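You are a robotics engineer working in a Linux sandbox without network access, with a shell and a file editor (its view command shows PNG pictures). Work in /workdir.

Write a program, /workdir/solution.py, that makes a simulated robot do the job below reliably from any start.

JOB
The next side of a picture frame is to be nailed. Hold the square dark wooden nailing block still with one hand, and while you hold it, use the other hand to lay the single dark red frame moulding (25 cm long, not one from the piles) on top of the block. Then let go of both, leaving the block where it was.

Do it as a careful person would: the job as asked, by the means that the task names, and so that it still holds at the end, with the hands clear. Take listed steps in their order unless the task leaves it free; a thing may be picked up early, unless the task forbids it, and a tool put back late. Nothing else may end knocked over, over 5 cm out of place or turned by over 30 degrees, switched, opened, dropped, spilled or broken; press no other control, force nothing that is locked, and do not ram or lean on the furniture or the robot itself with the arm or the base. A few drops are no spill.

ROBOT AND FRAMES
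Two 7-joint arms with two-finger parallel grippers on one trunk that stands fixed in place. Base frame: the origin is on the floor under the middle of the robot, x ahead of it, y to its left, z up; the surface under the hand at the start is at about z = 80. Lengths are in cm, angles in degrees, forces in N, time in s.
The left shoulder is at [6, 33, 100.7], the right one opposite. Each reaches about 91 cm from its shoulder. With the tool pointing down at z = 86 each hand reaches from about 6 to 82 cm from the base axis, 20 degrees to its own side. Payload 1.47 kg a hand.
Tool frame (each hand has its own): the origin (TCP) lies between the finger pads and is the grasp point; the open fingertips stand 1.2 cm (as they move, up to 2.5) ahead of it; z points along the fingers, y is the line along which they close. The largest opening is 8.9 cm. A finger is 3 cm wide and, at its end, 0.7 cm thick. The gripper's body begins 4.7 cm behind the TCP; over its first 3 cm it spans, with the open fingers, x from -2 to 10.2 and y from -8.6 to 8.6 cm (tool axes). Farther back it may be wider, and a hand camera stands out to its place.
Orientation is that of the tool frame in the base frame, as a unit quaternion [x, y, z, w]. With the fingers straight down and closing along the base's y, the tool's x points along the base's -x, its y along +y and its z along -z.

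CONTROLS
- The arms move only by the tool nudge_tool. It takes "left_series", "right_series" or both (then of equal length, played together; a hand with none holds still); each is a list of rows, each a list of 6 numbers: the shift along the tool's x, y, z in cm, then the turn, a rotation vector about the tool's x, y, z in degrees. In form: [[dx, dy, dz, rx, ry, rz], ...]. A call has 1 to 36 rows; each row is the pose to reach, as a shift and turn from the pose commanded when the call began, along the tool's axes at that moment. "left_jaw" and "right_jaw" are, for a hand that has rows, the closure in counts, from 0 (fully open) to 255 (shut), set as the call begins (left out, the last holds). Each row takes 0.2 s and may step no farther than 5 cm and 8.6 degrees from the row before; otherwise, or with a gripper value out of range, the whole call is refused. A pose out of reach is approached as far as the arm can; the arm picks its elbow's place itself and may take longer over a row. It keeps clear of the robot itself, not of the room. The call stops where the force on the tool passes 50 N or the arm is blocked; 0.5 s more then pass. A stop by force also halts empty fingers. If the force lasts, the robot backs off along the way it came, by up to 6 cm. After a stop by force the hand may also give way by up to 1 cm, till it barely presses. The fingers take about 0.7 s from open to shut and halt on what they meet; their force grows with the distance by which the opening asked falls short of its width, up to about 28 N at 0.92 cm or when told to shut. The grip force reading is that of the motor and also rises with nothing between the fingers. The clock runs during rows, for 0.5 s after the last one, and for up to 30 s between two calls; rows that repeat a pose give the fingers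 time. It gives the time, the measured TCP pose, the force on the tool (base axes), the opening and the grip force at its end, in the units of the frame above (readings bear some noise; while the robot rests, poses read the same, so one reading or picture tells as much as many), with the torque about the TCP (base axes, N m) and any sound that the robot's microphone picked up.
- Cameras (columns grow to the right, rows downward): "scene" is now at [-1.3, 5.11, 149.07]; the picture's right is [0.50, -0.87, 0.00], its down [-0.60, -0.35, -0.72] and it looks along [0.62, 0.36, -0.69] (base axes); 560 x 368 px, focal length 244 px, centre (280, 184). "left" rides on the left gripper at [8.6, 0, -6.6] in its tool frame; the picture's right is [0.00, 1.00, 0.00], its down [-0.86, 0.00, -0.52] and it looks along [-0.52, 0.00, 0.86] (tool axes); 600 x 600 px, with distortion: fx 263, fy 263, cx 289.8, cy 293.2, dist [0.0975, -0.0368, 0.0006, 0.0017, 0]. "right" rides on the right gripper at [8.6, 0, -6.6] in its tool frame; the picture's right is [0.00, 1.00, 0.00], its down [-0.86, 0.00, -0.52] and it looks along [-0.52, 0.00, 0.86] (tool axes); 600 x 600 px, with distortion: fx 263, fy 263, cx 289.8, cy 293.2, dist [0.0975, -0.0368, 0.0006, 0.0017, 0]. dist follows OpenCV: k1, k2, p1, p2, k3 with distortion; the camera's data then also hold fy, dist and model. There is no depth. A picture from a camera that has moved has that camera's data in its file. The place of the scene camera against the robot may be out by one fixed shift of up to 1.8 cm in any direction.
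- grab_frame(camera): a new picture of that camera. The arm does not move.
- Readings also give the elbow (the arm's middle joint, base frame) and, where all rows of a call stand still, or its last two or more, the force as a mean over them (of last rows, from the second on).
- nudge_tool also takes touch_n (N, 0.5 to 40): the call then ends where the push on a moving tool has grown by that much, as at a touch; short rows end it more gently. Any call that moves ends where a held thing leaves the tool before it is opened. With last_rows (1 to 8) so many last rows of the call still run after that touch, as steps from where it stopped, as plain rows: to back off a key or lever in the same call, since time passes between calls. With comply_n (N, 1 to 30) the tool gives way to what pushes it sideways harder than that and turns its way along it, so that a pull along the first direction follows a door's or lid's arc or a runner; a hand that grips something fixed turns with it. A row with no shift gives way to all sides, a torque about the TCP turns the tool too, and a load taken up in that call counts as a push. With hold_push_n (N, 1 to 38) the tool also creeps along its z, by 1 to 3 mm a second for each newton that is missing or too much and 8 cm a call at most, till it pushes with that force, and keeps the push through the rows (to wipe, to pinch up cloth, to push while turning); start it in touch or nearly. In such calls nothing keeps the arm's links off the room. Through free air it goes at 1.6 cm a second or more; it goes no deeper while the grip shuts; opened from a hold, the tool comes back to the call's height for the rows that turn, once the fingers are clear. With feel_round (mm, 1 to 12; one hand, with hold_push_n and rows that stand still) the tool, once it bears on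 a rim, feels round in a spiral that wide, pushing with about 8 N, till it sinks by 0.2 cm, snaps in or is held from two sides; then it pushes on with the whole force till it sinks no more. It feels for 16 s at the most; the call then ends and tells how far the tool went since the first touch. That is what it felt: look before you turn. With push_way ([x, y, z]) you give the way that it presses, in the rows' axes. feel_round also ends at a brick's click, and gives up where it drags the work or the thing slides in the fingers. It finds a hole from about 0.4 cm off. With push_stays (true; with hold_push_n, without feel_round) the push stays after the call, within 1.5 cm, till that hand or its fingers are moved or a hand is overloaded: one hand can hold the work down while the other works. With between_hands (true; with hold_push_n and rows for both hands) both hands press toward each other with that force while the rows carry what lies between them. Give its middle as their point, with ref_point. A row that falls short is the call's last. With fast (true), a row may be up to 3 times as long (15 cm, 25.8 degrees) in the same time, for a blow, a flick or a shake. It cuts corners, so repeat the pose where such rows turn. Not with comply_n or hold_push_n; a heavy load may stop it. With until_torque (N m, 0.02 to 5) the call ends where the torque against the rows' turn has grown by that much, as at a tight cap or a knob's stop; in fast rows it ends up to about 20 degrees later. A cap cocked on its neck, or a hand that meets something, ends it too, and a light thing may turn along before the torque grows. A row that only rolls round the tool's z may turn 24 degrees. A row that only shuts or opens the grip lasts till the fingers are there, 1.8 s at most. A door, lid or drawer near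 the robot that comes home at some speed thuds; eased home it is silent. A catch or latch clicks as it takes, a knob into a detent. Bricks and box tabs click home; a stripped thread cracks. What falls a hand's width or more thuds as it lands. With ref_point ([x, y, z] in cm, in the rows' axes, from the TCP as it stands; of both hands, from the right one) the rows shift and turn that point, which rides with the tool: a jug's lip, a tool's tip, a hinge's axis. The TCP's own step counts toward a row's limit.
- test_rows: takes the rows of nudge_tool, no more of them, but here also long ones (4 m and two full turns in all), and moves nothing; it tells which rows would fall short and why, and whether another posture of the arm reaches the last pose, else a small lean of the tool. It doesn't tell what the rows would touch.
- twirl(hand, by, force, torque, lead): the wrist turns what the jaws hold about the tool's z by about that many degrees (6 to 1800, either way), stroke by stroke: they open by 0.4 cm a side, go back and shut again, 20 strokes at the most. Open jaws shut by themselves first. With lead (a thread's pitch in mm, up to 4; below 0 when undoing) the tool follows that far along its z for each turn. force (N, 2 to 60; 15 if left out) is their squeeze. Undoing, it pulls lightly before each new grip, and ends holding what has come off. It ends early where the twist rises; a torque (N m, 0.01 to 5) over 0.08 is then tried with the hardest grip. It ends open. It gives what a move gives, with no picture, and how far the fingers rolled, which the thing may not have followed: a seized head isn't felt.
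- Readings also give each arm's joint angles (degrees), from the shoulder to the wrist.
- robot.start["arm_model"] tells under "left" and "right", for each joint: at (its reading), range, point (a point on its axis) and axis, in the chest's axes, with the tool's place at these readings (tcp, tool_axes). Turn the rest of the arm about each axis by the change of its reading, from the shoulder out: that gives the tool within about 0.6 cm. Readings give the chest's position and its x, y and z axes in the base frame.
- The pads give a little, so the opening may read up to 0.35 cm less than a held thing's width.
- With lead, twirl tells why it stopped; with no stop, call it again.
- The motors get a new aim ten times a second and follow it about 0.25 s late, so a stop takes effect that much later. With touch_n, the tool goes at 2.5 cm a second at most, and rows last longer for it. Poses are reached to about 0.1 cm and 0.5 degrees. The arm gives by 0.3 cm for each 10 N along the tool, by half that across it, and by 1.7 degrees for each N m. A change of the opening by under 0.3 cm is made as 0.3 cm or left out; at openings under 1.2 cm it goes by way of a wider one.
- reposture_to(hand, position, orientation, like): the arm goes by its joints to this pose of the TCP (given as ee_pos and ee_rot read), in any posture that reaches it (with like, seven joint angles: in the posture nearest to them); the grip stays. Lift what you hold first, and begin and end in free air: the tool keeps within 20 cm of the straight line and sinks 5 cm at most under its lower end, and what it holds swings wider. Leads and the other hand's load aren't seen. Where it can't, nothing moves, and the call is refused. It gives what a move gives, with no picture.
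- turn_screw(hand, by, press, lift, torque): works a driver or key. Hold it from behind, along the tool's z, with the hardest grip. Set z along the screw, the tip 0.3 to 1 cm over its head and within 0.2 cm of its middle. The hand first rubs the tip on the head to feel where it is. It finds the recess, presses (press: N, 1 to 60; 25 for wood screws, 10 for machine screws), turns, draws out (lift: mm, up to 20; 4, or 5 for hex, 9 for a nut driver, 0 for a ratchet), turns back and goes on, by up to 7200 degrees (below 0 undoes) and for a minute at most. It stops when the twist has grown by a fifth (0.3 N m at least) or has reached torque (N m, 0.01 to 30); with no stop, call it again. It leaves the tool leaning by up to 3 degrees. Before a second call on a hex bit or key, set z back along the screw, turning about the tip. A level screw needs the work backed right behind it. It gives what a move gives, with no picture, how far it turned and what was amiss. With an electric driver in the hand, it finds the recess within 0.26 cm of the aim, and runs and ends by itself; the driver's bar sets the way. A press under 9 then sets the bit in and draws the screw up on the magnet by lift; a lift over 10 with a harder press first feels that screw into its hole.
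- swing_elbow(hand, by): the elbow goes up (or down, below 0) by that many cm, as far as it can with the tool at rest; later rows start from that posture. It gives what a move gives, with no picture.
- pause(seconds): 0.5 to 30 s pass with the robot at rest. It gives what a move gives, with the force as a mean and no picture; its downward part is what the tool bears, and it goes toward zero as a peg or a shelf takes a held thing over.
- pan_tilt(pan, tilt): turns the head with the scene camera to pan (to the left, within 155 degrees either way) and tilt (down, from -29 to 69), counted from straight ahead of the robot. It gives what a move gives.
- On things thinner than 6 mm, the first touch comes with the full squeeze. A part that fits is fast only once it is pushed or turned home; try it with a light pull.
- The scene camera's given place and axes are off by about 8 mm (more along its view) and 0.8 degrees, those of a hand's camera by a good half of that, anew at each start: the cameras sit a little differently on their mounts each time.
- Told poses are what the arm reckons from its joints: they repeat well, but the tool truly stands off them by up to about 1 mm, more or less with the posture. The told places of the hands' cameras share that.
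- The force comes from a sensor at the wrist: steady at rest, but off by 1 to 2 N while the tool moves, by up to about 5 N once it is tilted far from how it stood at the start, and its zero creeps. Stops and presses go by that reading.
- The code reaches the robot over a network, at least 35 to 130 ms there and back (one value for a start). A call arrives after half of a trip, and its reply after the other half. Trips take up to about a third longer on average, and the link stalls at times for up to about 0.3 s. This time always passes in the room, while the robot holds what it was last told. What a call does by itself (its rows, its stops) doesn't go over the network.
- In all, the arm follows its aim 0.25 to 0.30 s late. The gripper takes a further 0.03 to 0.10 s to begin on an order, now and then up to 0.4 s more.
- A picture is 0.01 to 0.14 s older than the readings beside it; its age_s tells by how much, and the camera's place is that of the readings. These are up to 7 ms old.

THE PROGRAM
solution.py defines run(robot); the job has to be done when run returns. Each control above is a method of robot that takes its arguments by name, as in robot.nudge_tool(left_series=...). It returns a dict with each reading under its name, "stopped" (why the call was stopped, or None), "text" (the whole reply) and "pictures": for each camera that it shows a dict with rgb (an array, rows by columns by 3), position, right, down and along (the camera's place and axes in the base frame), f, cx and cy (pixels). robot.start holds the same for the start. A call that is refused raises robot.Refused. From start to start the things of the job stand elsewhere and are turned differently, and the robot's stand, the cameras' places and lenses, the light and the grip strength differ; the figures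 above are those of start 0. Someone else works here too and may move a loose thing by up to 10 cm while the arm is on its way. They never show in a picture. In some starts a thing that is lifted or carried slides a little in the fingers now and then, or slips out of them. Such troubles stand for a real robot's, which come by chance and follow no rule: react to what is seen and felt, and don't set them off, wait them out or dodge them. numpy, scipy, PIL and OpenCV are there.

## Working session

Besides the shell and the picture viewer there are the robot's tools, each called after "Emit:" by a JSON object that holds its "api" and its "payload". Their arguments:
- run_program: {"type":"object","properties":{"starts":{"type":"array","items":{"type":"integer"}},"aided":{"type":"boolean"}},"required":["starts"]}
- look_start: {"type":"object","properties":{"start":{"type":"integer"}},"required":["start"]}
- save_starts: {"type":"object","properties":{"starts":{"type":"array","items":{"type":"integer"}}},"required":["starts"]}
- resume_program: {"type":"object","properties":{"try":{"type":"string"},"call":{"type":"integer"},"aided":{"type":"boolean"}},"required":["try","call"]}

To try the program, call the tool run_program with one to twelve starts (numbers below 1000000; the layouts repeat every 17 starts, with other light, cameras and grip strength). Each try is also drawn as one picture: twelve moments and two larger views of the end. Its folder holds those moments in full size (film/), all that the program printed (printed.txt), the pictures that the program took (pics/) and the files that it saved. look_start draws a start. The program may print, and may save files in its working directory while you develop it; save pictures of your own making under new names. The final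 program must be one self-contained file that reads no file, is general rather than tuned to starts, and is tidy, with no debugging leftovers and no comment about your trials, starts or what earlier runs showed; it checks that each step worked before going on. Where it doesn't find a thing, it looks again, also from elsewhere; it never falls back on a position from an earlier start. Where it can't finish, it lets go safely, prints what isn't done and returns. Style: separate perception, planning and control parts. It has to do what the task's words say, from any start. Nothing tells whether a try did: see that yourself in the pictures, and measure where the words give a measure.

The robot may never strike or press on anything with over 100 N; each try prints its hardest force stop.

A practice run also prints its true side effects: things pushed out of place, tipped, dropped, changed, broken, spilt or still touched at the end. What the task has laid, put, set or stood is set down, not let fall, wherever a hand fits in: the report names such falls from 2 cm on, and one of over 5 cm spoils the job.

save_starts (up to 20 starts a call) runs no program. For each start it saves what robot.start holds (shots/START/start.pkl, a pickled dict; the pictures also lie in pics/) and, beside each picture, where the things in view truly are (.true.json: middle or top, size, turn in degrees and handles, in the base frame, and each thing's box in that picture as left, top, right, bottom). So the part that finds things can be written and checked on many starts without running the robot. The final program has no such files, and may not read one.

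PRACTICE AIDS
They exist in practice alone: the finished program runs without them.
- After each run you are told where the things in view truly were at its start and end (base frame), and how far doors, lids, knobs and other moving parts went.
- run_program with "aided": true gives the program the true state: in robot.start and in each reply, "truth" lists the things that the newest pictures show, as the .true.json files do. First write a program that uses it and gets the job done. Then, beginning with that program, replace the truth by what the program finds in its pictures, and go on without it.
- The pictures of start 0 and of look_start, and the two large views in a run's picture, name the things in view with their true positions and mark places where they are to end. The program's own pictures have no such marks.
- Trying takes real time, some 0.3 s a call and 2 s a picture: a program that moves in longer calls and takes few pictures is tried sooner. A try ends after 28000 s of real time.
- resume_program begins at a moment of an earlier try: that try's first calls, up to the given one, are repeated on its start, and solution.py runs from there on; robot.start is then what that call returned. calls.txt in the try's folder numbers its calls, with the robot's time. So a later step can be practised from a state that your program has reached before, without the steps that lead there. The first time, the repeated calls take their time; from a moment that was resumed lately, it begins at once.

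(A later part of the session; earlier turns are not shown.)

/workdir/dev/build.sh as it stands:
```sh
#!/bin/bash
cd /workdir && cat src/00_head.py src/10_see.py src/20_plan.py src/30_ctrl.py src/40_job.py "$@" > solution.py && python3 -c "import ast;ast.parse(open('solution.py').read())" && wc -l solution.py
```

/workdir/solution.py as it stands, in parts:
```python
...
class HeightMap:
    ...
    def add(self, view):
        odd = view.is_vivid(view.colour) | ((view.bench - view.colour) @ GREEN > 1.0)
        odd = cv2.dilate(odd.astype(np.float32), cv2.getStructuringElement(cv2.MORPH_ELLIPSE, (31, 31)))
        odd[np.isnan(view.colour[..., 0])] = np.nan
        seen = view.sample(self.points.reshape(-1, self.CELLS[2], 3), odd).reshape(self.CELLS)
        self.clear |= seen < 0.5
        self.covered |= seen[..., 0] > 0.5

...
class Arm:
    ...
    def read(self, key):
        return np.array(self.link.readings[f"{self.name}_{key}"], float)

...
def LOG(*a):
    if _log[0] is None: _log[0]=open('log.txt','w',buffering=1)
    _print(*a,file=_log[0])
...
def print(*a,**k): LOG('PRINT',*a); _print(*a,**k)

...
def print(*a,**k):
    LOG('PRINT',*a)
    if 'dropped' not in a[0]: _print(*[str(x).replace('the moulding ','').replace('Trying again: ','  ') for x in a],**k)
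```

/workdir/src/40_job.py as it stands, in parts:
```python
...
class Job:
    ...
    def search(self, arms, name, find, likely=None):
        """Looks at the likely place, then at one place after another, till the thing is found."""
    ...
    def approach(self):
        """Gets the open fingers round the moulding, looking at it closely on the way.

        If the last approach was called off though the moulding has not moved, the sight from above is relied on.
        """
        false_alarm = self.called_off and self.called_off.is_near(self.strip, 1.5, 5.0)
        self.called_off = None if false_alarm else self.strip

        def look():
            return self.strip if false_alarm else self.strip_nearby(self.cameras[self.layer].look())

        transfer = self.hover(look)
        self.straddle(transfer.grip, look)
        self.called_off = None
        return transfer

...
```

Emit:
{"api": "run_program", "payload": {"starts": [16,33,25,28], "aided": true}}

```text
start 16: the program ran to its end; ended at 441 s after 370 calls; force stops 0; side effects: none; picture: runs/021_start16/film.png
truly, at the start (base frame, cm): nailing block middle [52.5, -8.3, 81.8], turned 73.0 degrees; twenty-five centimetre red frame moulding middle [62.9, 34.1, 80.9], turned 177.0 degrees; nailing block top [53.3, -8.5, 83.0], turned 72.0 degrees
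truly, at the end (base frame, cm): nailing block middle [52.5, -8.3, 81.8], turned 73.0 degrees; twenty-five centimetre red frame moulding middle [54.9, -8.7, 83.9], turned -156.0 degrees; nailing block top [53.3, -8.5, 83.0], turned 72.0 degrees; drill speed switch middle [42.3, -48.7, 82.6], slid to 0.0 (shut 0.0, open 1.0); drill clutch ring middle [48.7, -51.8, 82.5], turned to -0.0 degrees (shut 0.0, open 288.0); drill chuck middle [52.0, -52.0, 82.4], turned to -0.0 degrees (shut 0.0, open 360.0); cordless drill middle [42.3, -56.0, 82.5], turned -3.0 degrees; drill trigger middle [44.8, -55.7, 82.5], slid to -0.0 (shut 0.0, open 0.8)
truly, parts that move: drill speed switch slides from 0 (shut) to 10 (open) mm: 0 at the start, 0 to 0 on the way, 0 at the end; drill clutch ring turns from 0 (shut) to 288 (open) degrees: -0 at the start, -0 to -0 on the way, -0 at the end; drill chuck turns from 0 (shut) to 360 (open) degrees: -0 at the start, -0 to -0 on the way, -0 at the end; drill trigger slides from 0 (shut) to 8 (open) mm: -0 at the start, -0 to -0 on the way, -0 at the end; red mini drawer slides from 0 (shut) to 88 (open) mm: 0 at the start, 0 to 0 on the way, -0 at the end; blue mini drawer slides from 0 (shut) to 88 (open) mm: -0 at the start, -0 to -0 on the way, -0 at the end; green mini drawer slides from 0 (shut) to 88 (open) mm: -0 at the start, -0 to -0 on the way, -0 at the end; pink mini drawer slides from 0 (shut) to 88 (open) mm: -0 at the start, -0 to -0 on the way, -0 at the end
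The block is at (52.2, -8.1, 80.0) at -16 degrees, at (62.3, 33.8, 80.0) at -2 degrees.
The right hand holds the block.
  slipped out of the fingers.
  is not between the fingers.
  slipped out of the fingers.
0 RESULT loc=[3.8, -0.1] z=83.9 yaw=-70 tilt=0 block=[52.5, -8.3],73.0
  drop loc=[8.4, 18.3] z=80.9 yaw=0 tilt=0 block=[52.5, -8.3],73.0
1 RESULT loc=[3.8, -0.3] z=83.9 yaw=-70 tilt=0 block=[52.5, -8.3],73.0
  drop loc=[-1.6, 16.0] z=82.9 yaw=-64 tilt=10 block=[52.5, -8.3],73.0
2 RESULT loc=[3.5, 0.1] z=83.9 yaw=-70 tilt=0 block=[52.5, -8.3],73.0
  drop loc=[7.4, 13.3] z=83.2 yaw=53 tilt=12 block=[52.5, -8.3],73.0
  is not under the hand.
  slipped out of the fingers.
3 RESULT loc=[2.4, 0.3] z=83.9 yaw=41 tilt=0 block=[52.5, -8.3],73.0
Done: lies on the block at (54.9, -7.8, 83.0) at 24 degrees.

start 33: the program ran to its end; ended at 486 s after 325 calls; force stops 0; side effects: none; picture: runs/021_start33/film.png
truly, at the start (base frame, cm): nailing block middle [52.5, -8.3, 81.8], turned 73.0 degrees; twenty-five centimetre red frame moulding middle [62.9, 34.1, 80.9], turned 177.0 degrees; nailing block top [53.3, -8.6, 83.0], turned 72.0 degrees; drill speed switch middle [42.3, -48.7, 82.6], slid to 0.0 (shut 0.0, open 1.0); drill clutch ring middle [48.7, -51.8, 82.5], turned to -0.0 degrees (shut 0.0, open 288.0); drill chuck middle [52.0, -52.0, 82.4], turned to -0.0 degrees (shut 0.0, open 360.0); cordless drill middle [42.3, -56.0, 82.5], turned -3.0 degrees; drill trigger middle [44.8, -55.8, 82.5], slid to -0.0 (shut 0.0, open 0.8)
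truly, at the end (base frame, cm): nailing block middle [52.5, -8.3, 81.8], turned 73.0 degrees; twenty-five centimetre red frame moulding middle [53.4, -7.1, 83.9], turned 23.0 degrees; nailing block top [53.3, -8.5, 83.0], turned 72.0 degrees; drill speed switch middle [42.3, -48.7, 82.6], slid to 0.0 (shut 0.0, open 1.0); drill clutch ring middle [48.7, -51.8, 82.5], turned to -0.0 degrees (shut 0.0, open 288.0); drill chuck middle [52.0, -52.0, 82.4], turned to -0.0 degrees (shut 0.0, open 360.0); cordless drill middle [42.3, -56.0, 82.5], turned -3.0 degrees; drill trigger middle [44.8, -55.8, 82.5], slid to -0.0 (shut 0.0, open 0.8)
truly, parts that move: drill speed switch slides from 0 (shut) to 10 (open) mm: 0 at the start, 0 to 0 on the way, 0 at the end; drill clutch ring turns from 0 (shut) to 288 (open) degrees: -0 at the start, -0 to -0 on the way, -0 at the end; drill chuck turns from 0 (shut) to 360 (open) degrees: -0 at the start, -0 to -0 on the way, -0 at the end; drill trigger slides from 0 (shut) to 8 (open) mm: -0 at the start, -0 to -0 on the way, -0 at the end; red mini drawer slides from 0 (shut) to 88 (open) mm: 0 at the start, 0 to 0 on the way, 0 at the end; blue mini drawer slides from 0 (shut) to 88 (open) mm: -0 at the start, -0 to -0 on the way, -0 at the end; green mini drawer slides from 0 (shut) to 88 (open) mm: -0 at the start, -0 to -0 on the way, -0 at the end; pink mini drawer slides from 0 (shut) to 88 (open) mm: -0 at the start, -0 to -0 on the way, -0 at the end
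The block is at (52.1, -8.3, 80.0) at -17 degrees, at (62.9, 34.0, 80.0) at -3 degrees.
The right hand holds the block.
  drop loc=[0.9, 15.6] z=83.0 yaw=-80 tilt=10 block=[52.5, -8.3],73.0
0 RESULT loc=[3.3, 0.1] z=83.9 yaw=-70 tilt=0 block=[52.5, -8.3],73.0
  drop loc=[8.1, 18.3] z=80.9 yaw=2 tilt=0 block=[52.5, -8.3],73.0
1 RESULT loc=[3.4, -0.0] z=83.9 yaw=-70 tilt=0 block=[52.5, -8.3],73.0
  drop loc=[-4.1, 19.0] z=82.6 yaw=89 tilt=8 block=[52.5, -8.3],73.0
TROUBLE the left hand did not arrive: it fell short loc=[-4.3, 19.1] z=82.6 yaw=-90 tilt=8 block=[52.5, -8.3],73.0
The block is at (52.0, -8.3, 80.0) at -17 degrees, at (53.5, 12.1, 81.7) at 72 degrees.
The right hand holds the block.
2 RESULT loc=[-1.3, -0.3] z=83.9 yaw=70 tilt=0 block=[52.5, -8.3],73.0
  drop loc=[-9.2, 5.0] z=84.5 yaw=-49 tilt=4 block=[52.5, -8.3],73.0
3 RESULT loc=[0.5, 1.4] z=83.9 yaw=40 tilt=0 block=[52.5, -8.3],73.0
Done: lies on the block at (51.8, -7.6, 83.0) at -158 degrees.

start 25: the program ran to its end; ended at 451 s after 335 calls; force stops 0; side effects: none; picture: runs/021_start25/film.png
truly, at the start (base frame, cm): nailing block middle [76.2, -6.9, 81.8], turned -89.0 degrees; twenty-five centimetre red frame moulding middle [67.8, 19.7, 80.9], turned -66.0 degrees; nailing block top [75.4, -6.9, 83.0], turned -90.0 degrees; drill speed switch middle [42.3, -48.7, 82.6], slid to 0.0 (shut 0.0, open 1.0); drill clutch ring middle [48.7, -51.8, 82.5], turned to -0.0 degrees (shut 0.0, open 288.0); drill chuck middle [52.0, -52.0, 82.4], turned to -0.0 degrees (shut 0.0, open 360.0); cordless drill middle [42.3, -56.0, 82.5], turned -3.0 degrees; drill trigger middle [44.8, -55.8, 82.5], slid to -0.0 (shut 0.0, open 0.8)
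truly, at the end (base frame, cm): nailing block middle [76.2, -6.9, 81.8], turned -89.0 degrees; twenty-five centimetre red frame moulding middle [75.3, -6.8, 83.9], turned -49.0 degrees; nailing block top [75.4, -6.9, 83.0], turned -90.0 degrees; drill speed switch middle [42.3, -48.7, 82.6], slid to 0.0 (shut 0.0, open 1.0); drill clutch ring middle [48.7, -51.8, 82.5], turned to -0.0 degrees (shut 0.0, open 288.0); drill chuck middle [52.0, -52.0, 82.4], turned to -0.0 degrees (shut 0.0, open 360.0); cordless drill middle [42.3, -56.0, 82.5], turned -3.0 degrees; drill trigger middle [44.8, -55.8, 82.5], slid to -0.0 (shut 0.0, open 0.8); charcoal picture frame middle [29.4, -57.4, 82.7], turned -92.0 degrees
truly, parts that move: drill speed switch slides from 0 (shut) to 10 (open) mm: 0 at the start, 0 to 0 on the way, 0 at the end; drill clutch ring turns from 0 (shut) to 288 (open) degrees: -0 at the start, -0 to -0 on the way, -0 at the end; drill chuck turns from 0 (shut) to 360 (open) degrees: -0 at the start, -0 to -0 on the way, -0 at the end; drill trigger slides from 0 (shut) to 8 (open) mm: -0 at the start, -0 to -0 on the way, -0 at the end; red mini drawer slides from 0 (shut) to 88 (open) mm: 0 at the start, 0 to 0 on the way, 0 at the end; blue mini drawer slides from 0 (shut) to 88 (open) mm: -0 at the start, -0 to -0 on the way, -0 at the end; green mini drawer slides from 0 (shut) to 88 (open) mm: -0 at the start, -0 to -0 on the way, -0 at the end; pink mini drawer slides from 0 (shut) to 88 (open) mm: -0 at the start, -0 to -0 on the way, -0 at the end
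The block is at (76.0, -6.7, 80.0) at -179 degrees, at (67.8, 20.0, 80.0) at 114 degrees.
The right hand holds the block.
  drop loc=[0.9, -21.9] z=80.9 yaw=-56 tilt=180 block=[76.2, -6.9],-89.0
0 RESULT loc=[0.7, 0.1] z=83.9 yaw=-50 tilt=180 block=[76.2, -6.9],-89.0
  slipped out of the fingers.
  slipped out of the fingers.
1 RESULT loc=[8.4, -26.8] z=80.9 yaw=-34 tilt=180 block=[76.2, -6.9],-89.0
  slipped out of the fingers.
2 RESULT loc=[0.8, 0.1] z=83.9 yaw=-51 tilt=180 block=[76.2, -6.9],-89.0
  drop loc=[12.4, -14.4] z=80.9 yaw=5 tilt=180 block=[76.2, -6.9],-89.0
3 RESULT loc=[0.9, -0.1] z=83.9 yaw=-50 tilt=180 block=[76.2, -6.9],-89.0
Done: lies on the block at (75.2, -6.6, 83.0) at -49 degrees.

start 28: the program ran to its end; ended at 557 s after 471 calls; force stops 0; side effects: none; picture: runs/021_start28/film.png
truly, at the start (base frame, cm): nailing block middle [73.9, 1.7, 81.8], turned -94.0 degrees; twenty-five centimetre red frame moulding middle [72.9, 23.3, 80.9], turned 159.0 degrees; nailing block top [73.1, 1.8, 83.0], turned -95.0 degrees; drill speed switch middle [42.3, -43.7, 82.6], slid to 0.0 (shut 0.0, open 1.0); drill clutch ring middle [48.7, -46.8, 82.5], turned to -0.0 degrees (shut 0.0, open 288.0); drill chuck middle [52.0, -47.0, 82.4], turned to -0.0 degrees (shut 0.0, open 360.0); cordless drill middle [42.3, -51.0, 82.5], turned -3.0 degrees
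truly, at the end (base frame, cm): nailing block middle [73.9, 1.7, 81.8], turned -94.0 degrees; twenty-five centimetre red frame moulding middle [74.9, 2.2, 83.9], turned 119.0 degrees; nailing block top [73.1, 1.8, 83.0], turned -95.0 degrees; drill speed switch middle [42.3, -43.7, 82.6], slid to 0.0 (shut 0.0, open 1.0); drill clutch ring middle [48.7, -46.8, 82.5], turned to -0.0 degrees (shut 0.0, open 288.0); drill chuck middle [52.0, -47.0, 82.4], turned to -0.0 degrees (shut 0.0, open 360.0); cordless drill middle [42.3, -51.0, 82.5], turned -3.0 degrees; drill trigger middle [44.8, -50.8, 82.5], slid to -0.0 (shut 0.0, open 0.8); black spacer strip middle [59.9, -53.8, 80.3], turned -161.0 degrees; charcoal picture frame middle [29.4, -52.4, 82.7], turned -92.0 degrees; black spacer strip middle [58.1, -55.5, 80.3], turned -161.0 degrees; black picture frame middle [29.2, -52.2, 80.9], turned -90.0 degrees; black spacer strip middle [56.6, -57.1, 80.3], turned -161.0 degrees; front battery catch middle [44.2, -60.2, 82.5], turned to -0.0 degrees (shut 0.0, open 10.0); drill battery middle [41.4, -59.9, 82.5], turned -3.0 degrees; black spacer strip middle [56.1, -58.3, 80.3], turned -161.0 degrees
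truly, parts that move: drill speed switch slides from 0 (shut) to 10 (open) mm: 0 at the start, 0 to 0 on the way, 0 at the end; drill clutch ring turns from 0 (shut) to 288 (open) degrees: -0 at the start, -0 to -0 on the way, -0 at the end; drill chuck turns from 0 (shut) to 360 (open) degrees: -0 at the start, -0 to -0 on the way, -0 at the end; drill trigger slides from 0 (shut) to 8 (open) mm: -0 at the start, -0 to -0 on the way, -0 at the end; front battery catch turns from 0 (shut) to 10 (open) degrees: -0 at the start, -0 to -0 on the way, -0 at the end; red mini drawer slides from 0 (shut) to 88 (open) mm: 0 at the start, 0 to 0 on the way, 0 at the end; blue mini drawer slides from 0 (shut) to 88 (open) mm: -0 at the start, -0 to -0 on the way, -0 at the end; green mini drawer slides from 0 (shut) to 88 (open) mm: -0 at the start, -0 to -0 on the way, -0 at the end
The block is at (73.4, 1.8, 80.0) at 176 degrees, at (73.1, 23.2, 80.0) at -21 degrees.
The right hand holds the block.
  slipped out of the fingers.
0 RESULT loc=[-0.2, -0.2] z=83.9 yaw=-61 tilt=0 block=[73.9, 1.7],-94.0
  slipped out of the fingers.
  slipped out of the fingers.
  slipped out of the fingers.
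  slipped out of the fingers.
1 RESULT loc=[-0.1, -0.2] z=83.9 yaw=-61 tilt=0 block=[73.9, 1.7],-94.0
The moulding stands on edge; it will be tipped onto its back.
  drop loc=[1.2, -15.9] z=80.9 yaw=-10 tilt=180 block=[73.9, 1.7],-94.0
  slipped out of the fingers.
  is not between the fingers.
  is not between the fingers.
  slipped out of the fingers.
  is not between the fingers.
  is not between the fingers.
2 RESULT loc=[0.7, -2.1] z=83.9 yaw=-60 tilt=180 block=[73.9, 1.7],-94.0
  drop loc=[10.7, -16.7] z=82.7 yaw=-50 tilt=136 block=[73.9, 1.7],-94.0
3 RESULT loc=[-1.0, -0.6] z=83.9 yaw=-57 tilt=180 block=[73.9, 1.7],-94.0
Done: lies on the block at (74.6, 2.2, 83.0) at 120 degrees.
```

```bash
cd /workdir && f=runs/021_start25/log.txt; n=$(grep -n "RESULT loc=\[8.4" $f | head -1 | cut -d: -f1); sed -n "$((n-22)),$((n+4))p" $f | grep -v mounting | cut -c1-300; echo =====; f=runs/021_start33/log.txt; n=$(grep -n "TROUBLE" $f | head -1 | cut -d: -f1); sed -n "$((n-16)),$((n))p" $f | grep -v mounting | cut -c1-420
```

```text
PRINT Trying again: the moulding slipped out of the fingers.
PIC 25 searchstrip left t 160.3 [53.4, 14.7, 109.0, -0.0, 29.9, 0.0] J [55, -16, -27, 121, -28, 49, 42] ('nailing', [76.2, -6.9, 81.8], -89.0, 0) ('twenty-', [67.3, 19.7, 80.9], -33.0, 180) ('twenty-', [95.7, 55.0, 84.5], -86.0, 0)
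  find_strip (67.1, 19.9, 80.0) at -32 degrees s=0.87 slope=0 edge=False 0.42s
  choose_transfer ([67.1, 19.9, 83.1, -32.5, 40.0, 0.0], 6.5, np.int64(0), [[67.1, 19.9, 87.9, -32.5, 40.0, 0.0], [75.2, -6.7, 87.9, -49.0, 40.0, 0.0]], [75.2, -6.7, 86.1, -49.0, 40.0, 0.0]) 0.33s
PIC 26 hover left t 164.5 [61.7, 23.3, 93.2, -32.5, 40.0, -0.2] J [114, -19, -105, 134, 8, 5, -38] ('nailing', [76.2, -6.9, 81.8], -89.0, 0) ('twenty-', [67.3, 19.7, 80.9], -33.0, 180) ('twenty-', [95.7, 55.0, 84.5], -86.0, 0)
  find_strip (67.5, 19.6, 80.0) at -32 degrees s=0.88 slope=0 edge=False 0.44s
   send left 3 6.5 {} -> None [67.19, 19.86, 86.67, -32.42, 39.99, 0.08] w 6.49 F [-0.1, 0.0, 0.0] [-3.1, -0.8, 11.6]
   send left 9 None {'touch_n': 4.0} -> None [67.1, 19.91, 83.12, -32.39, 39.95, 0.09] w 6.49 F [0.1, -0.1, 0.0] [-3.6, -1.3, 12.0]
PIC 27 straddle left t 168.9 [67.1, 19.9, 83.1, -32.4, 40.0, 0.1] J [153, -34, -142, 123, 1, -6, -33] ('nailing', [76.2, -6.9, 81.8], -89.0, 0) ('twenty-', [67.3, 19.7, 80.9], -33.0, 180) ('twenty-', [95.7, 55.0, 84.5], -86.0, 0)
  find_strip (67.9, 19.4, 80.0) at -32 degrees s=0.85 slope=0 edge=False 0.45s
   send left 4 0 {} -> None [67.12, 19.88, 83.15, -32.39, 39.95, 0.09] w 2.99 F [0.0, -0.1, -0.1] [-3.1, -1.1, 11.8]
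   send left 4 2.49 {} -> None [67.1, 19.88, 83.16, -32.41, 40.09, 0.05] w 2.99 F [0.0, -0.1, -0.1] [-3.1, -1.2, 11.7]
  take ([67.1, 19.9, 83.1, -32.5, 40.0, 0.0], 6.5, np.int64(0), [[67.1, 19.9, 87.9, -32.5, 40.0, 0.0], [75.2, -6.7, 87.9, -49.0, 40.0, 0.0]], [75.2, -6.7, 86.1, -49.0, 40.0, 0.0]) 0.00s
   send left 9 None {'touch_n': 5.0} -> stopped in row 7 (left hand): the force on the tool changed by as much as was asked; the commanded pose now lies on the row's line, as far along as the tool got [75.25, -6.61, 86.32, -49.03, 40.08, -0.03] w 2.99 F [0.0, 0.0, 0.1] [-3.1, -1.2, 11.7]
   send left 4 4.99 {} -> None [75.23, -6.61, 86.35, -48.99, 39.71, 0.3] w 5.0 F [-0.3, -0.1, 0.0] [-3.1, -1.1, 11.8]
  untwist (array([ -2., -33.,  12., 138.,   2.,  45.,   8.]), 194.8) 0.00s
PIC 28 searchstrip left t 197.9 [61.2, -6.8, 109.1, 0.3, 30.0, 0.3] J [14, 28, 38, 74, -42, 66, 58] ('nailing', [76.2, -6.9, 81.8], -89.0, 0) ('twenty-', [67.3, 19.7, 80.9], -33.0, 180) ('twenty-', [95.7, 55.0, 84.5], -86.0, 0)
  find_strip (75.4, -6.8, 83.0) at -50 degrees s=0.75 slope=0 edge=False 0.42s
PIC 29 x left t 197.9 [61.2, -6.8, 109.1, 0.3, 30.0, 0.3] J [14, 28, 38, 74, -42, 66, 58] ('nailing', [76.2, -6.9, 81.8], -89.0, 0) ('twenty-', [67.3, 19.7, 80.9], -33.0, 180) ('twenty-', [95.7, 55.0, 84.5], -86.0, 0)
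RESULT loc=[8.4, -26.8] z=80.9 yaw=-34 tilt=180 block=[76.2, -6.9],-89.0
PIC 30 searchstrip left t 197.9 [61.2, -6.8, 109.1, 0.3, 30.0, 0.3] J [14, 28, 38, 74, -42, 66, 58] ('nailing', [76.2, -6.9, 81.8], -89.0, 0) ('twenty-', [75.4, -6.8, 83.9], -50.0, 180) ('twenty-', [95.7, 55.0, 84.5], -86.0, 0)
  find_strip (75.4, -6.8, 83.0) at -50 degrees s=0.75 slope=0 edge=False 0.42s
  choose_transfer ([75.4, -6.8, 86.0, -49.5, 50.0, 0.0], 6.5, np.int64(0), [[75.4, -6.8, 87.8, -49.5, 50.0, 0.0], [75.2, -6.7, 87.8, -49.0, 50.0, 0.0]], [75.2, -6.7, 86.0, -49.0, 50.0, 0.0]) 0.28s
=====
PRINT Trying again: dropped.
PIC 37 searchstrip left t 269.3 [41.3, 10.7, 109.0, -0.2, 29.9, -0.1] J [62, -31, -17, 133, -35, 60, 59] ('nailing', [52.5, -8.3, 81.8], 73.0, 0) ('twenty-', [54.0, 11.2, 82.6], -108.0, 8)
  find_strip (54.3, 11.4, 81.7) at 72 degrees s=0.82 slope=-8 edge=False 0.43s
  choose_transfer ([54.3, 11.4, 84.2, -107.5, 37.8, 0.0], 6.5, np.int64(0), [[54.3, 11.4, 88.0, -107.5, 30.0, 0.0], [58.2, 17.2, 88.0, -107.5, 30.0, 0.0], [56.2, -2.9, 88.0, -107.5, 30.0, 0.0], [56.2, -2.9, 88.0, -147.0, 30.0, 0.0], [54.3, -9.0, 88.0, -147.0, 30.0, 0.0]], [54.3, -9.0, 86.2, -147.0, 30.0, 0.0]) 0.42s
PIC 38 hover left t 274.8 [56.2, 17.1, 94.2, -107.3, 38.2, 0.1] J [120, -67, -90, 103, -31, 71, -73] ('nailing', [52.5, -8.3, 81.8], 73.0, 0) ('twenty-', [54.0, 11.2, 82.6], -107.0, 8)
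  find_strip (54.1, 11.3, 81.7) at 72 degrees s=0.82 slope=-8 edge=False 0.47s
   send left 3 6.5 {} -> None [54.23, 11.39, 87.78, -107.51, 37.46, -0.01] w 6.48 F [1.2, 0.1, 0.2] [-1.7, -1.7, 10.7]
   send left 9 None {'touch_n': 4.0} -> None [54.23, 11.36, 84.12, -107.42, 37.56, -0.08] w 6.48 F [0.6, 0.2, 0.3] [-2.4, -2.4, 11.5]
PIC 39 straddle left t 279.2 [54.2, 11.4, 84.1, -107.4, 37.6, -0.1] J [126, -72, -100, 111, -40, 56, -69] ('nailing', [52.5, -8.3, 81.8], 73.0, 0) ('twenty-', [54.0, 11.2, 82.6], -107.0, 8)
  find_strip (53.8, 10.8, 81.8) at 72 degrees s=0.77 slope=-8 edge=False 0.48s
   send left 4 0 {} -> None [54.19, 11.39, 84.17, -107.36, 37.98, -0.04] w 3.0 F [0.9, 0.3, -0.1] [-2.2, -2.8, 11.5]
   send left 4 2.5 {} -> None [54.2, 11.4, 84.17, -107.36, 37.98, -0.04] w 3.0 F [0.9, 0.4, 0.1] [-2.6, -2.7, 11.5]
  take ([54.3, 11.4, 84.2, -107.5, 37.8, 0.0], 6.5, np.int64(0), [[54.3, 11.4, 88.0, -107.5, 30.0, 0.0], [58.2, 17.2, 88.0, -107.5, 30.0, 0.0], [56.2, -2.9, 88.0, -107.5, 30.0, 0.0], [56.2, -2.9, 88.0, -147.0, 30.0, 0.0], [54.3, -9.0, 88.0, -147.0, 30.0, 0.0]], [54.3, -9.0, 86.2, -147.0, 30.0, 0.0]) 0.01s
   TEXT ['left hand out of reach, approached as far as the arm can: row 25 (row 25: joint 1 at its end (1 is at the shoulder); short by 1.4 cm and 0.0 degrees)']
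PRINT TROUBLE the left hand did not arrive: it fell short loc=[-4.3, 19.1] z=82.6 yaw=-90 tilt=8 block=[52.5, -8.3],73.0
```

```bash
cd /workdir && f=runs/021_start28/log.txt; n=$(grep -n "not between" $f | head -1 | cut -d: -f1); sed -n "$((n-14)),$((n+50))p" $f | grep -E "^PIC|find_strip|PRINT" | sed -E "s/J \[[^]]*\] \('nailing'[^)]*\)//" | cut -c1-200; grep -c CANNOT runs/021*/log.txt
```

```text
PRINT Trying again: the moulding slipped out of the fingers.
PIC 55 searchstrip left t 356.4 [60.1, 4.8, 109.0, 0.0, 29.8, -0.1]  ('twenty-', [73.8, 17.6, 80.9], 166.0, 180) ('twenty-', [91.3, 64.5, 84.5], 95.0, 0)
  find_strip (74.1, 8.9, 83.0) at 139 degrees s=0.65 slope=0 edge=False 0.44s
PIC 56 hover left t 359.4 [69.3, 13.1, 96.2, -40.9, 40.5, 0.0]  ('twenty-', [74.1, 9.1, 83.9], 139.0, 180) ('twenty-', [91.3, 64.5, 84.5], 95.0, 0)
  find_strip (74.1, 9.1, 83.0) at 139 degrees s=0.59 slope=0 edge=False 0.46s
PIC 57 straddle left t 363.6 [74.1, 8.9, 86.1, -41.0, 40.0, -0.1]  ('twenty-', [74.1, 9.1, 83.9], 139.0, 180) ('twenty-', [91.3, 64.5, 84.5], 95.0, 0)
  find_strip (76.2, 6.1, 83.0) at 141 degrees s=0.36 slope=0 edge=True 0.48s
PRINT Trying again: the moulding is not between the fingers.
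PIC 58 searchstrip left t 367.6 [60.1, 9.2, 109.0, 0.3, 30.1, -0.1]  ('twenty-', [74.1, 9.1, 83.9], 139.0, 180) ('twenty-', [91.3, 64.5, 84.5], 95.0, 0)
  find_strip (75.8, 7.4, 83.0) at -42 degrees s=0.56 slope=0 edge=False 0.45s
PIC 59 hover left t 370.8 [70.9, 11.5, 96.2, -41.6, 40.0, 0.3]  ('twenty-', [74.1, 9.1, 83.9], 139.0, 180) ('twenty-', [91.3, 64.5, 84.5], 95.0, 0)
  find_strip (74.1, 8.8, 83.0) at 139 degrees s=0.56 slope=0 edge=False 0.48s
PIC 60 hover left t 372.7 [69.2, 13.0, 96.1, -41.2, 39.8, -0.5]  ('twenty-', [74.1, 9.1, 83.9], 139.0, 180) ('twenty-', [91.3, 64.5, 84.5], 95.0, 0)
  find_strip (74.2, 8.9, 83.0) at 139 degrees s=0.58 slope=0 edge=False 0.48s
PIC 61 straddle left t 376.9 [74.0, 8.8, 86.1, -41.1, 40.1, 0.2]  ('twenty-', [74.1, 9.1, 83.9], 139.0, 180) ('twenty-', [91.3, 64.5, 84.5], 95.0, 0)
  find_strip None 0.48s
PRINT Trying again: the moulding is not between the fingers.
PIC 62 searchstrip left t 380.9 [60.1, 8.9, 109.0, 0.4, 30.1, -0.1]  ('twenty-', [74.1, 9.1, 83.9], 139.0, 180) ('twenty-', [91.3, 64.5, 84.5], 95.0, 0)
  find_strip (75.6, 7.7, 83.0) at -41 degrees s=0.56 slope=0 edge=False 0.46s
PRINT Trying again: the moulding slipped out of the fingers.
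PIC 63 searchstrip left t 399.3 [61.7, 7.5, 109.0, 0.1, 30.1, 0.1]  ('twenty-', [74.3, 9.0, 83.9], 139.0, 180) ('twenty-', [91.3, 64.5, 84.5], 95.0, 0)
  find_strip (74.4, 8.6, 83.0) at 138 degrees s=0.58 slope=0 edge=False 0.44s
PIC 64 hover left t 402.6 [69.6, 13.1, 96.2, -42.0, 40.0, -0.3]  ('twenty-', [74.3, 9.0, 83.9], 139.0, 180) ('twenty-', [91.3, 64.5, 84.5], 95.0, 0)
  find_strip (74.2, 8.8, 83.0) at 139 degrees s=0.58 slope=0 edge=False 0.46s
PIC 65 straddle left t 406.9 [74.3, 8.6, 86.1, -41.9, 39.8, 0.2]  ('twenty-', [74.3, 9.0, 83.9], 139.0, 180) ('twenty-', [91.3, 64.5, 84.5], 95.0, 0)
  find_strip None 0.48s
PRINT Trying again: the moulding is not between the fingers.
PIC 66 searchstrip left t 411.1 [60.1, 8.9, 108.9, 0.0, 30.4, 0.4]  ('twenty-', [74.3, 9.0, 83.9], 139.0, 180) ('twenty-', [91.3, 64.5, 84.5], 95.0, 0)
  find_strip (75.8, 7.2, 83.0) at -42 degrees s=0.57 slope=0 edge=False 0.45s
PIC 67 hover left t 414.3 [71.0, 11.5, 96.1, -41.2, 39.8, 0.0]  ('twenty-', [74.3, 9.0, 83.9], 139.0, 180) ('twenty-', [91.3, 64.5, 84.5], 95.0, 0)
  find_strip (74.2, 8.7, 83.0) at 138 degrees s=0.57 slope=0 edge=False 0.47s
PIC 68 hover left t 416.3 [69.4, 13.0, 96.2, -41.7, 39.9, -0.1]  ('twenty-', [74.3, 9.0, 83.9], 139.0, 180) ('twenty-', [91.3, 64.5, 84.5], 95.0, 0)
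runs/021_start16/log.txt:9
runs/021_start25/log.txt:6
runs/021_start28/log.txt:6
runs/021_start33/log.txt:0
```

```bash
cd /workdir && sed -i 's/self.called_off.is_near(self.strip, 1.5, 5.0)/self.called_off.is_near(self.strip, 3.0, 5.0)/' src/40_job.py && dev/build.sh && python3 - <<'EOF'
import ast,re,collections
src=open('solution.py').read(); t=ast.parse(src)
used=collections.Counter()
for n in ast.walk(t):
    if isinstance(n,ast.Name) and isinstance(n.ctx,ast.Load): used[n.id]+=1
    if isinstance(n,ast.Attribute) and isinstance(n.ctx,ast.Load): used[n.attr]+=1
defs=set()
for n in ast.walk(t):
    if isinstance(n,(ast.FunctionDef,ast.ClassDef)): defs.add(n.name)
    if isinstance(n,ast.Name) and isinstance(n.ctx,ast.Store): defs.add(n.id)
    if isinstance(n,ast.Attribute) and isinstance(n.ctx,ast.Store): defs.add(n.attr)
    if isinstance(n,ast.alias): defs.add(n.asname or n.name)
print('unused',sorted(d for d in defs if not used[d]))
for f in ast.walk(t):
    if isinstance(f,ast.FunctionDef):
        names={n.id for n in ast.walk(f) if isinstance(n,ast.Name) and isinstance(n.ctx,ast.Load)}
        for a in f.args.args:
            if a.arg not in names and a.arg!='self': print('unused arg',f.name,a.arg)
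import builtins
alln=defs|{a.arg for f in ast.walk(t) if isinstance(f,(ast.FunctionDef,ast.Lambda)) for a in f.args.args+[x for x in (f.args.vararg,f.args.kwarg) if x]}|set(dir(builtins))|{h.name for h in ast.walk(t) if isinstance(h,ast.ExceptHandler)}
print('undefined',{n.id for n in ast.walk(t) if isinstance(n,ast.Name)}-alln)
print([l for l in src.split('\n') if re.search(r'open\(|pickle|truth|LOG|debug|trial',l)])
EOF
sed -n '/--- planning/,/^def plan_look/p' solution.py; grep -n -B3 -- "-------" solution.py | head -40
```

```text
1311 solution.py
unused ['_', '__init__', '__str__', 'run']
undefined set()
[]
# ----------------------------------------------------------------------------- planning

IMPOSSIBLE = 100.0
PITCH_COSTS = {30: 0.0, 40: 0.5, 50: 1.5, 15: 2.0, 0: 3.0}
TIP_CLEARANCE = 0.25
HOLD_INSET = 3.0
HOVER = 10.0
CARRY_LIFT = 1.8
LOOK_HEIGHT = 29.0
SIDESTEP, DRAG_LENGTH = 7.0, 5.0
FLAT_GRIP_RISE, EDGE_GRIP_RISE, TIPPING_LEAN = 0.75, 1.05, 45.0
CHOICES = 6
TOP_MIDDLE = np.array([LIP_WIDTH / 2, 0.0])
TOP_HALF = BLOCK_HALF - TOP_MIDDLE


def shortfall(value, wanted):
    return np.maximum(wanted - value, 0.0)


def pitch_cost(pitches):
    return np.array([PITCH_COSTS[pitch] for pitch in pitches])


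def hovering(pose):
    """The pose to come down from: above, and so far back that the camera sees all round the goal."""
    return shifted(pose, (*(-HOVER * np.sin(np.radians(pose[4])) * heading(pose[3])), HOVER))


def ranked(options):
    """(cost, choice) pairs, the best first."""
    return sorted(options, key=lambda option: option[0])


def cheapest(options):
    """The few best of (cost, choice) pairs, in order, without the impossible ones."""
    return [option for option in ranked(options) if option[0] < IMPOSSIBLE][:CHOICES]


def hand_spheres(poses, opening):
    """Centres and radii of spheres that cover the fingers, the camera and the hand's body."""
    finger, knuckle = opening / 2 + 0.3, 3.5 + 0.3 * opening
    local = np.array([
        [0, finger, 0.5, 1.8], [0, -finger, 0.5, 1.8],
        [0, knuckle, -6, 2.5], [0, -knuckle, -6, 2.5],
        [8, 0, -7, 3], [5, 0, -12, 3],
        [0, 0, -10, 5], [0, 0, -15, 5], [0, 0, -21, 5], [0, 0, -27, 5.5]])
    return poses[..., None, :3] + np.einsum("...ij,kj->...ki", tool_axes(poses), local[:, :3]), local[:, 3]


@dataclass(frozen=True)
class ArmShape:
    """Reach of one arm, and the room that its hand and wrist are likely to take up."""
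    shoulder: np.ndarray

    @property
    def side(self):
        return np.sign(self.shoulder[1])

    def outward(self, xy):
        return bearing(np.asarray(xy)[..., :2] - self.shoulder[:2])

    def wrist(self, poses):
        along = tool_axes(poses)[..., 2]
        neck = poses[..., :3] - TCP_TO_WRIST * along
        across = self.shoulder - neck
        across -= along * np.sum(across * along, axis=-1, keepdims=True)
        return neck + WRIST_OFFSET * across / np.linalg.norm(across, axis=-1, keepdims=True)

    def reach_cost(self, poses):
        """Zero for poses well in reach, IMPOSSIBLE for those out of it."""
        wrist = self.wrist(poses)
        stretch = np.linalg.norm(wrist - self.shoulder, axis=-1)
        roll = np.abs(poses[..., 3] - self.outward(wrist))
        cost = (0.4 * shortfall(ARM_LENGTH - stretch, 3.5) ** 2
                + 0.05 * shortfall(stretch, 28.0) ** 2 + (roll / 100) ** 4)
        return np.where((stretch < ARM_LENGTH - 0.5) & (stretch > 18) & (roll < 155), cost, IMPOSSIBLE)

    def spheres(self, poses, opening, load=None):
        """Centres and radii. With load, they also cover a moulding whose middle is that far ahead."""
        centres, radii = hand_spheres(poses, opening)
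        wrist = self.wrist(poses)[..., None, :]
        inward = self.shoulder - wrist
        forearm = wrist + 8 * inward / np.linalg.norm(inward, axis=-1, keepdims=True)
        centres, radii = [centres, wrist, forearm], [*radii, FOREARM_RADIUS, FOREARM_RADIUS - 0.5]
        if load is not None:
            stations = load + np.linspace(-11.5, 11.5, 9)[:, None]
            level = tool_axes(poses * [1, 1, 1, 1, 0, 0])[..., None, :, 0]
            centres.append(poses[..., None, :3] + stations * level - [0, 0, 2])
            radii += [1.8] * len(stations)
        return np.concatenate(centres, axis=-2), np.array(radii)

    def poses_on(self, xy, surface, yaw, pitch, opening):
        """Poses with the lowest finger corner on a surface, wound as little as their yaw allows."""
        outward = self.outward(xy)
        columns = np.broadcast_arrays(xy[..., 0], xy[..., 1], surface + tip_depth(opening, pitch),
                                      outward + wrap(yaw - outward), pitch, 0.0)
        return np.stack(columns, axis=-1)


def gap_between(first, second):
    """Smallest gap between two sets of spheres, for each pose of the first."""
    apart = np.linalg.norm(first[0][..., :, None, :] - second[0], axis=-1)
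    return (apart - first[1][:, None] - second[1]).min(axis=(-2, -1))


def gap_cost(gap):
    return np.where(gap > 0.5, 0.5 * shortfall(gap, 5.0) ** 2, IMPOSSIBLE * (1.5 - gap))


def ways_between(start, end):
    """Lists of waypoints that rise, shift and turn in different orders, some with a detour."""
    def blend(place, turn):
        between = start + (end - start) * [place, place, 0, turn, turn, turn]
        return raised(between, max(end[2] - start[2], 0))

    ways = [[end], *([blend(place, turn), end] for place, turn in product((0, 1), repeat=2))]
    for place, back, aside in product((0.25, 0.5), (0, 8, 16), (0, -7, 7)):
        ways.append([*(shifted(blend(place, turn), (-back, aside, 0)) for turn in (0, 1)), end])
    return ways


@dataclass(frozen=True)
class Surroundings:
    """What a moving hand has to keep clear of: the other arm and bulky things on the bench."""
    shape: ArmShape
    other_arm: tuple
    gap_to_things: callable

    def cost(self, poses, opening, load=None):
        spheres = self.shape.spheres(poses, opening, load)
        return (self.shape.reach_cost(poses) + gap_cost(gap_between(spheres, self.other_arm))
                + 0.5 * shortfall(self.gap_to_things(*spheres), 4.0) ** 2)

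    def descent_cost(self, pose, opening):
        return self.cost(np.array([hovering(pose), raised(pose, 3.5), pose]), opening).max()

    def way_cost(self, way, opening, load):
        cost = self.cost(interpolate(way, 3.0, 10.0), opening, load)
        return cost.max() + 0.01 * cost.sum() + 0.03 * len(cost)

    def routes(self, start, end, opening, load=None):
        """(cost, waypoints) pairs between two poses, the clearest first.

        Some begin with a step away from the other hand, or towards the arm's own side.
        """
        other_finger = self.other_arm[0][0]
        steps = SIDESTEP * heading(np.array([bearing(start[:3] - other_finger), 90 * self.shape.side]))
        options = []
        for lead in ([start], *([start, shifted(start, (*step, 0))] for step in steps)):
            ways = [lead + way for way in ways_between(lead[-1], end)]
            options += ranked((self.way_cost(way, opening, load), way[1:]) for way in ways)[:3]
        return ranked(options)


def plan_look(around, xy):
36-    """The moulding was missed or lost; it can be tried again with the block still held."""
37-
38-
39:# ----------------------------------------------------------------------------- geometry
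--
135-        return f"({self.xy[0]:.1f}, {self.xy[1]:.1f}, {self.base:.1f}) at {wrap(self.yaw):.0f} degrees"
136-
137-
138:# ----------------------------------------------------------------------------- perception
--
515-        hidden = [tcp + part @ axes.T for part in own_hand_parts(opening)]
516-        return View(picture, hidden + ball_parts(*self.other_arm.spheres()), axes @ self.error)
517-
518:# ----------------------------------------------------------------------------- planning
--
824-    """Whether a place lies over the block's flat top, by a margin."""
825-    return bool(np.all(np.abs(block.to_local(xy) - TOP_MIDDLE) < TOP_HALF - margin))
826-
827:# ----------------------------------------------------------------------------- control
--
971-        self.send(rows.tolist(), hold_push_n=force, push_way=(-self.axes[2]).tolist(), **options)
972-
973-
974:# ----------------------------------------------------------------------------- the job
```

```bash
cd /workdir; ls; ls src dev; cat dev/build.sh; wc -l src/*; tail -c 200 src/10_see.py | cat -A | tail -5; tail -c 200 src/20_plan.py | cat -A | tail -5
```

```text
dev
pics
runs
shots
solution.py
src
src_bak1
src_bak2
src_bak3
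start0
dev:
aided1.py
build.sh
data.py
edge.py
ev2.py
evalp.py
hm.py
left_all.png
lib.py
logwrap.py
mont.py
mont2.py
raw.py
right_all.png
scene_a.png
scene_b.png
slip.py
st.py
st2.py
stress.py
t1.py
t2.py
t3.py
t4.py
t5.py
t6.py
t7.py
t8.py
t9.py
v.png
why.py

src:
00_head.py
10_see.py
20_plan.py
30_ctrl.py
40_job.py
#!/bin/bash
cd /workdir && cat src/00_head.py src/10_see.py src/20_plan.py src/30_ctrl.py src/40_job.py "$@" > solution.py && python3 -c "import ast;ast.parse(open('solution.py').read())" && wc -l solution.py
  136 src/00_head.py
  380 src/10_see.py
  309 src/20_plan.py
  147 src/30_ctrl.py
  339 src/40_job.py
 1311 total
lf.best_score = error, score$
        hidden = [tcp + part @ axes.T for part in own_hand_parts(opening)]$
        return View(picture, hidden + ball_parts(*self.other_arm.spheres()), axes @ self.error)$
$
$
def is_on_top(xy, block, margin):$
    """Whether a place lies over the block's flat top, by a margin."""$
    return bool(np.all(np.abs(block.to_local(xy) - TOP_MIDDLE) < TOP_HALF - margin))$
```

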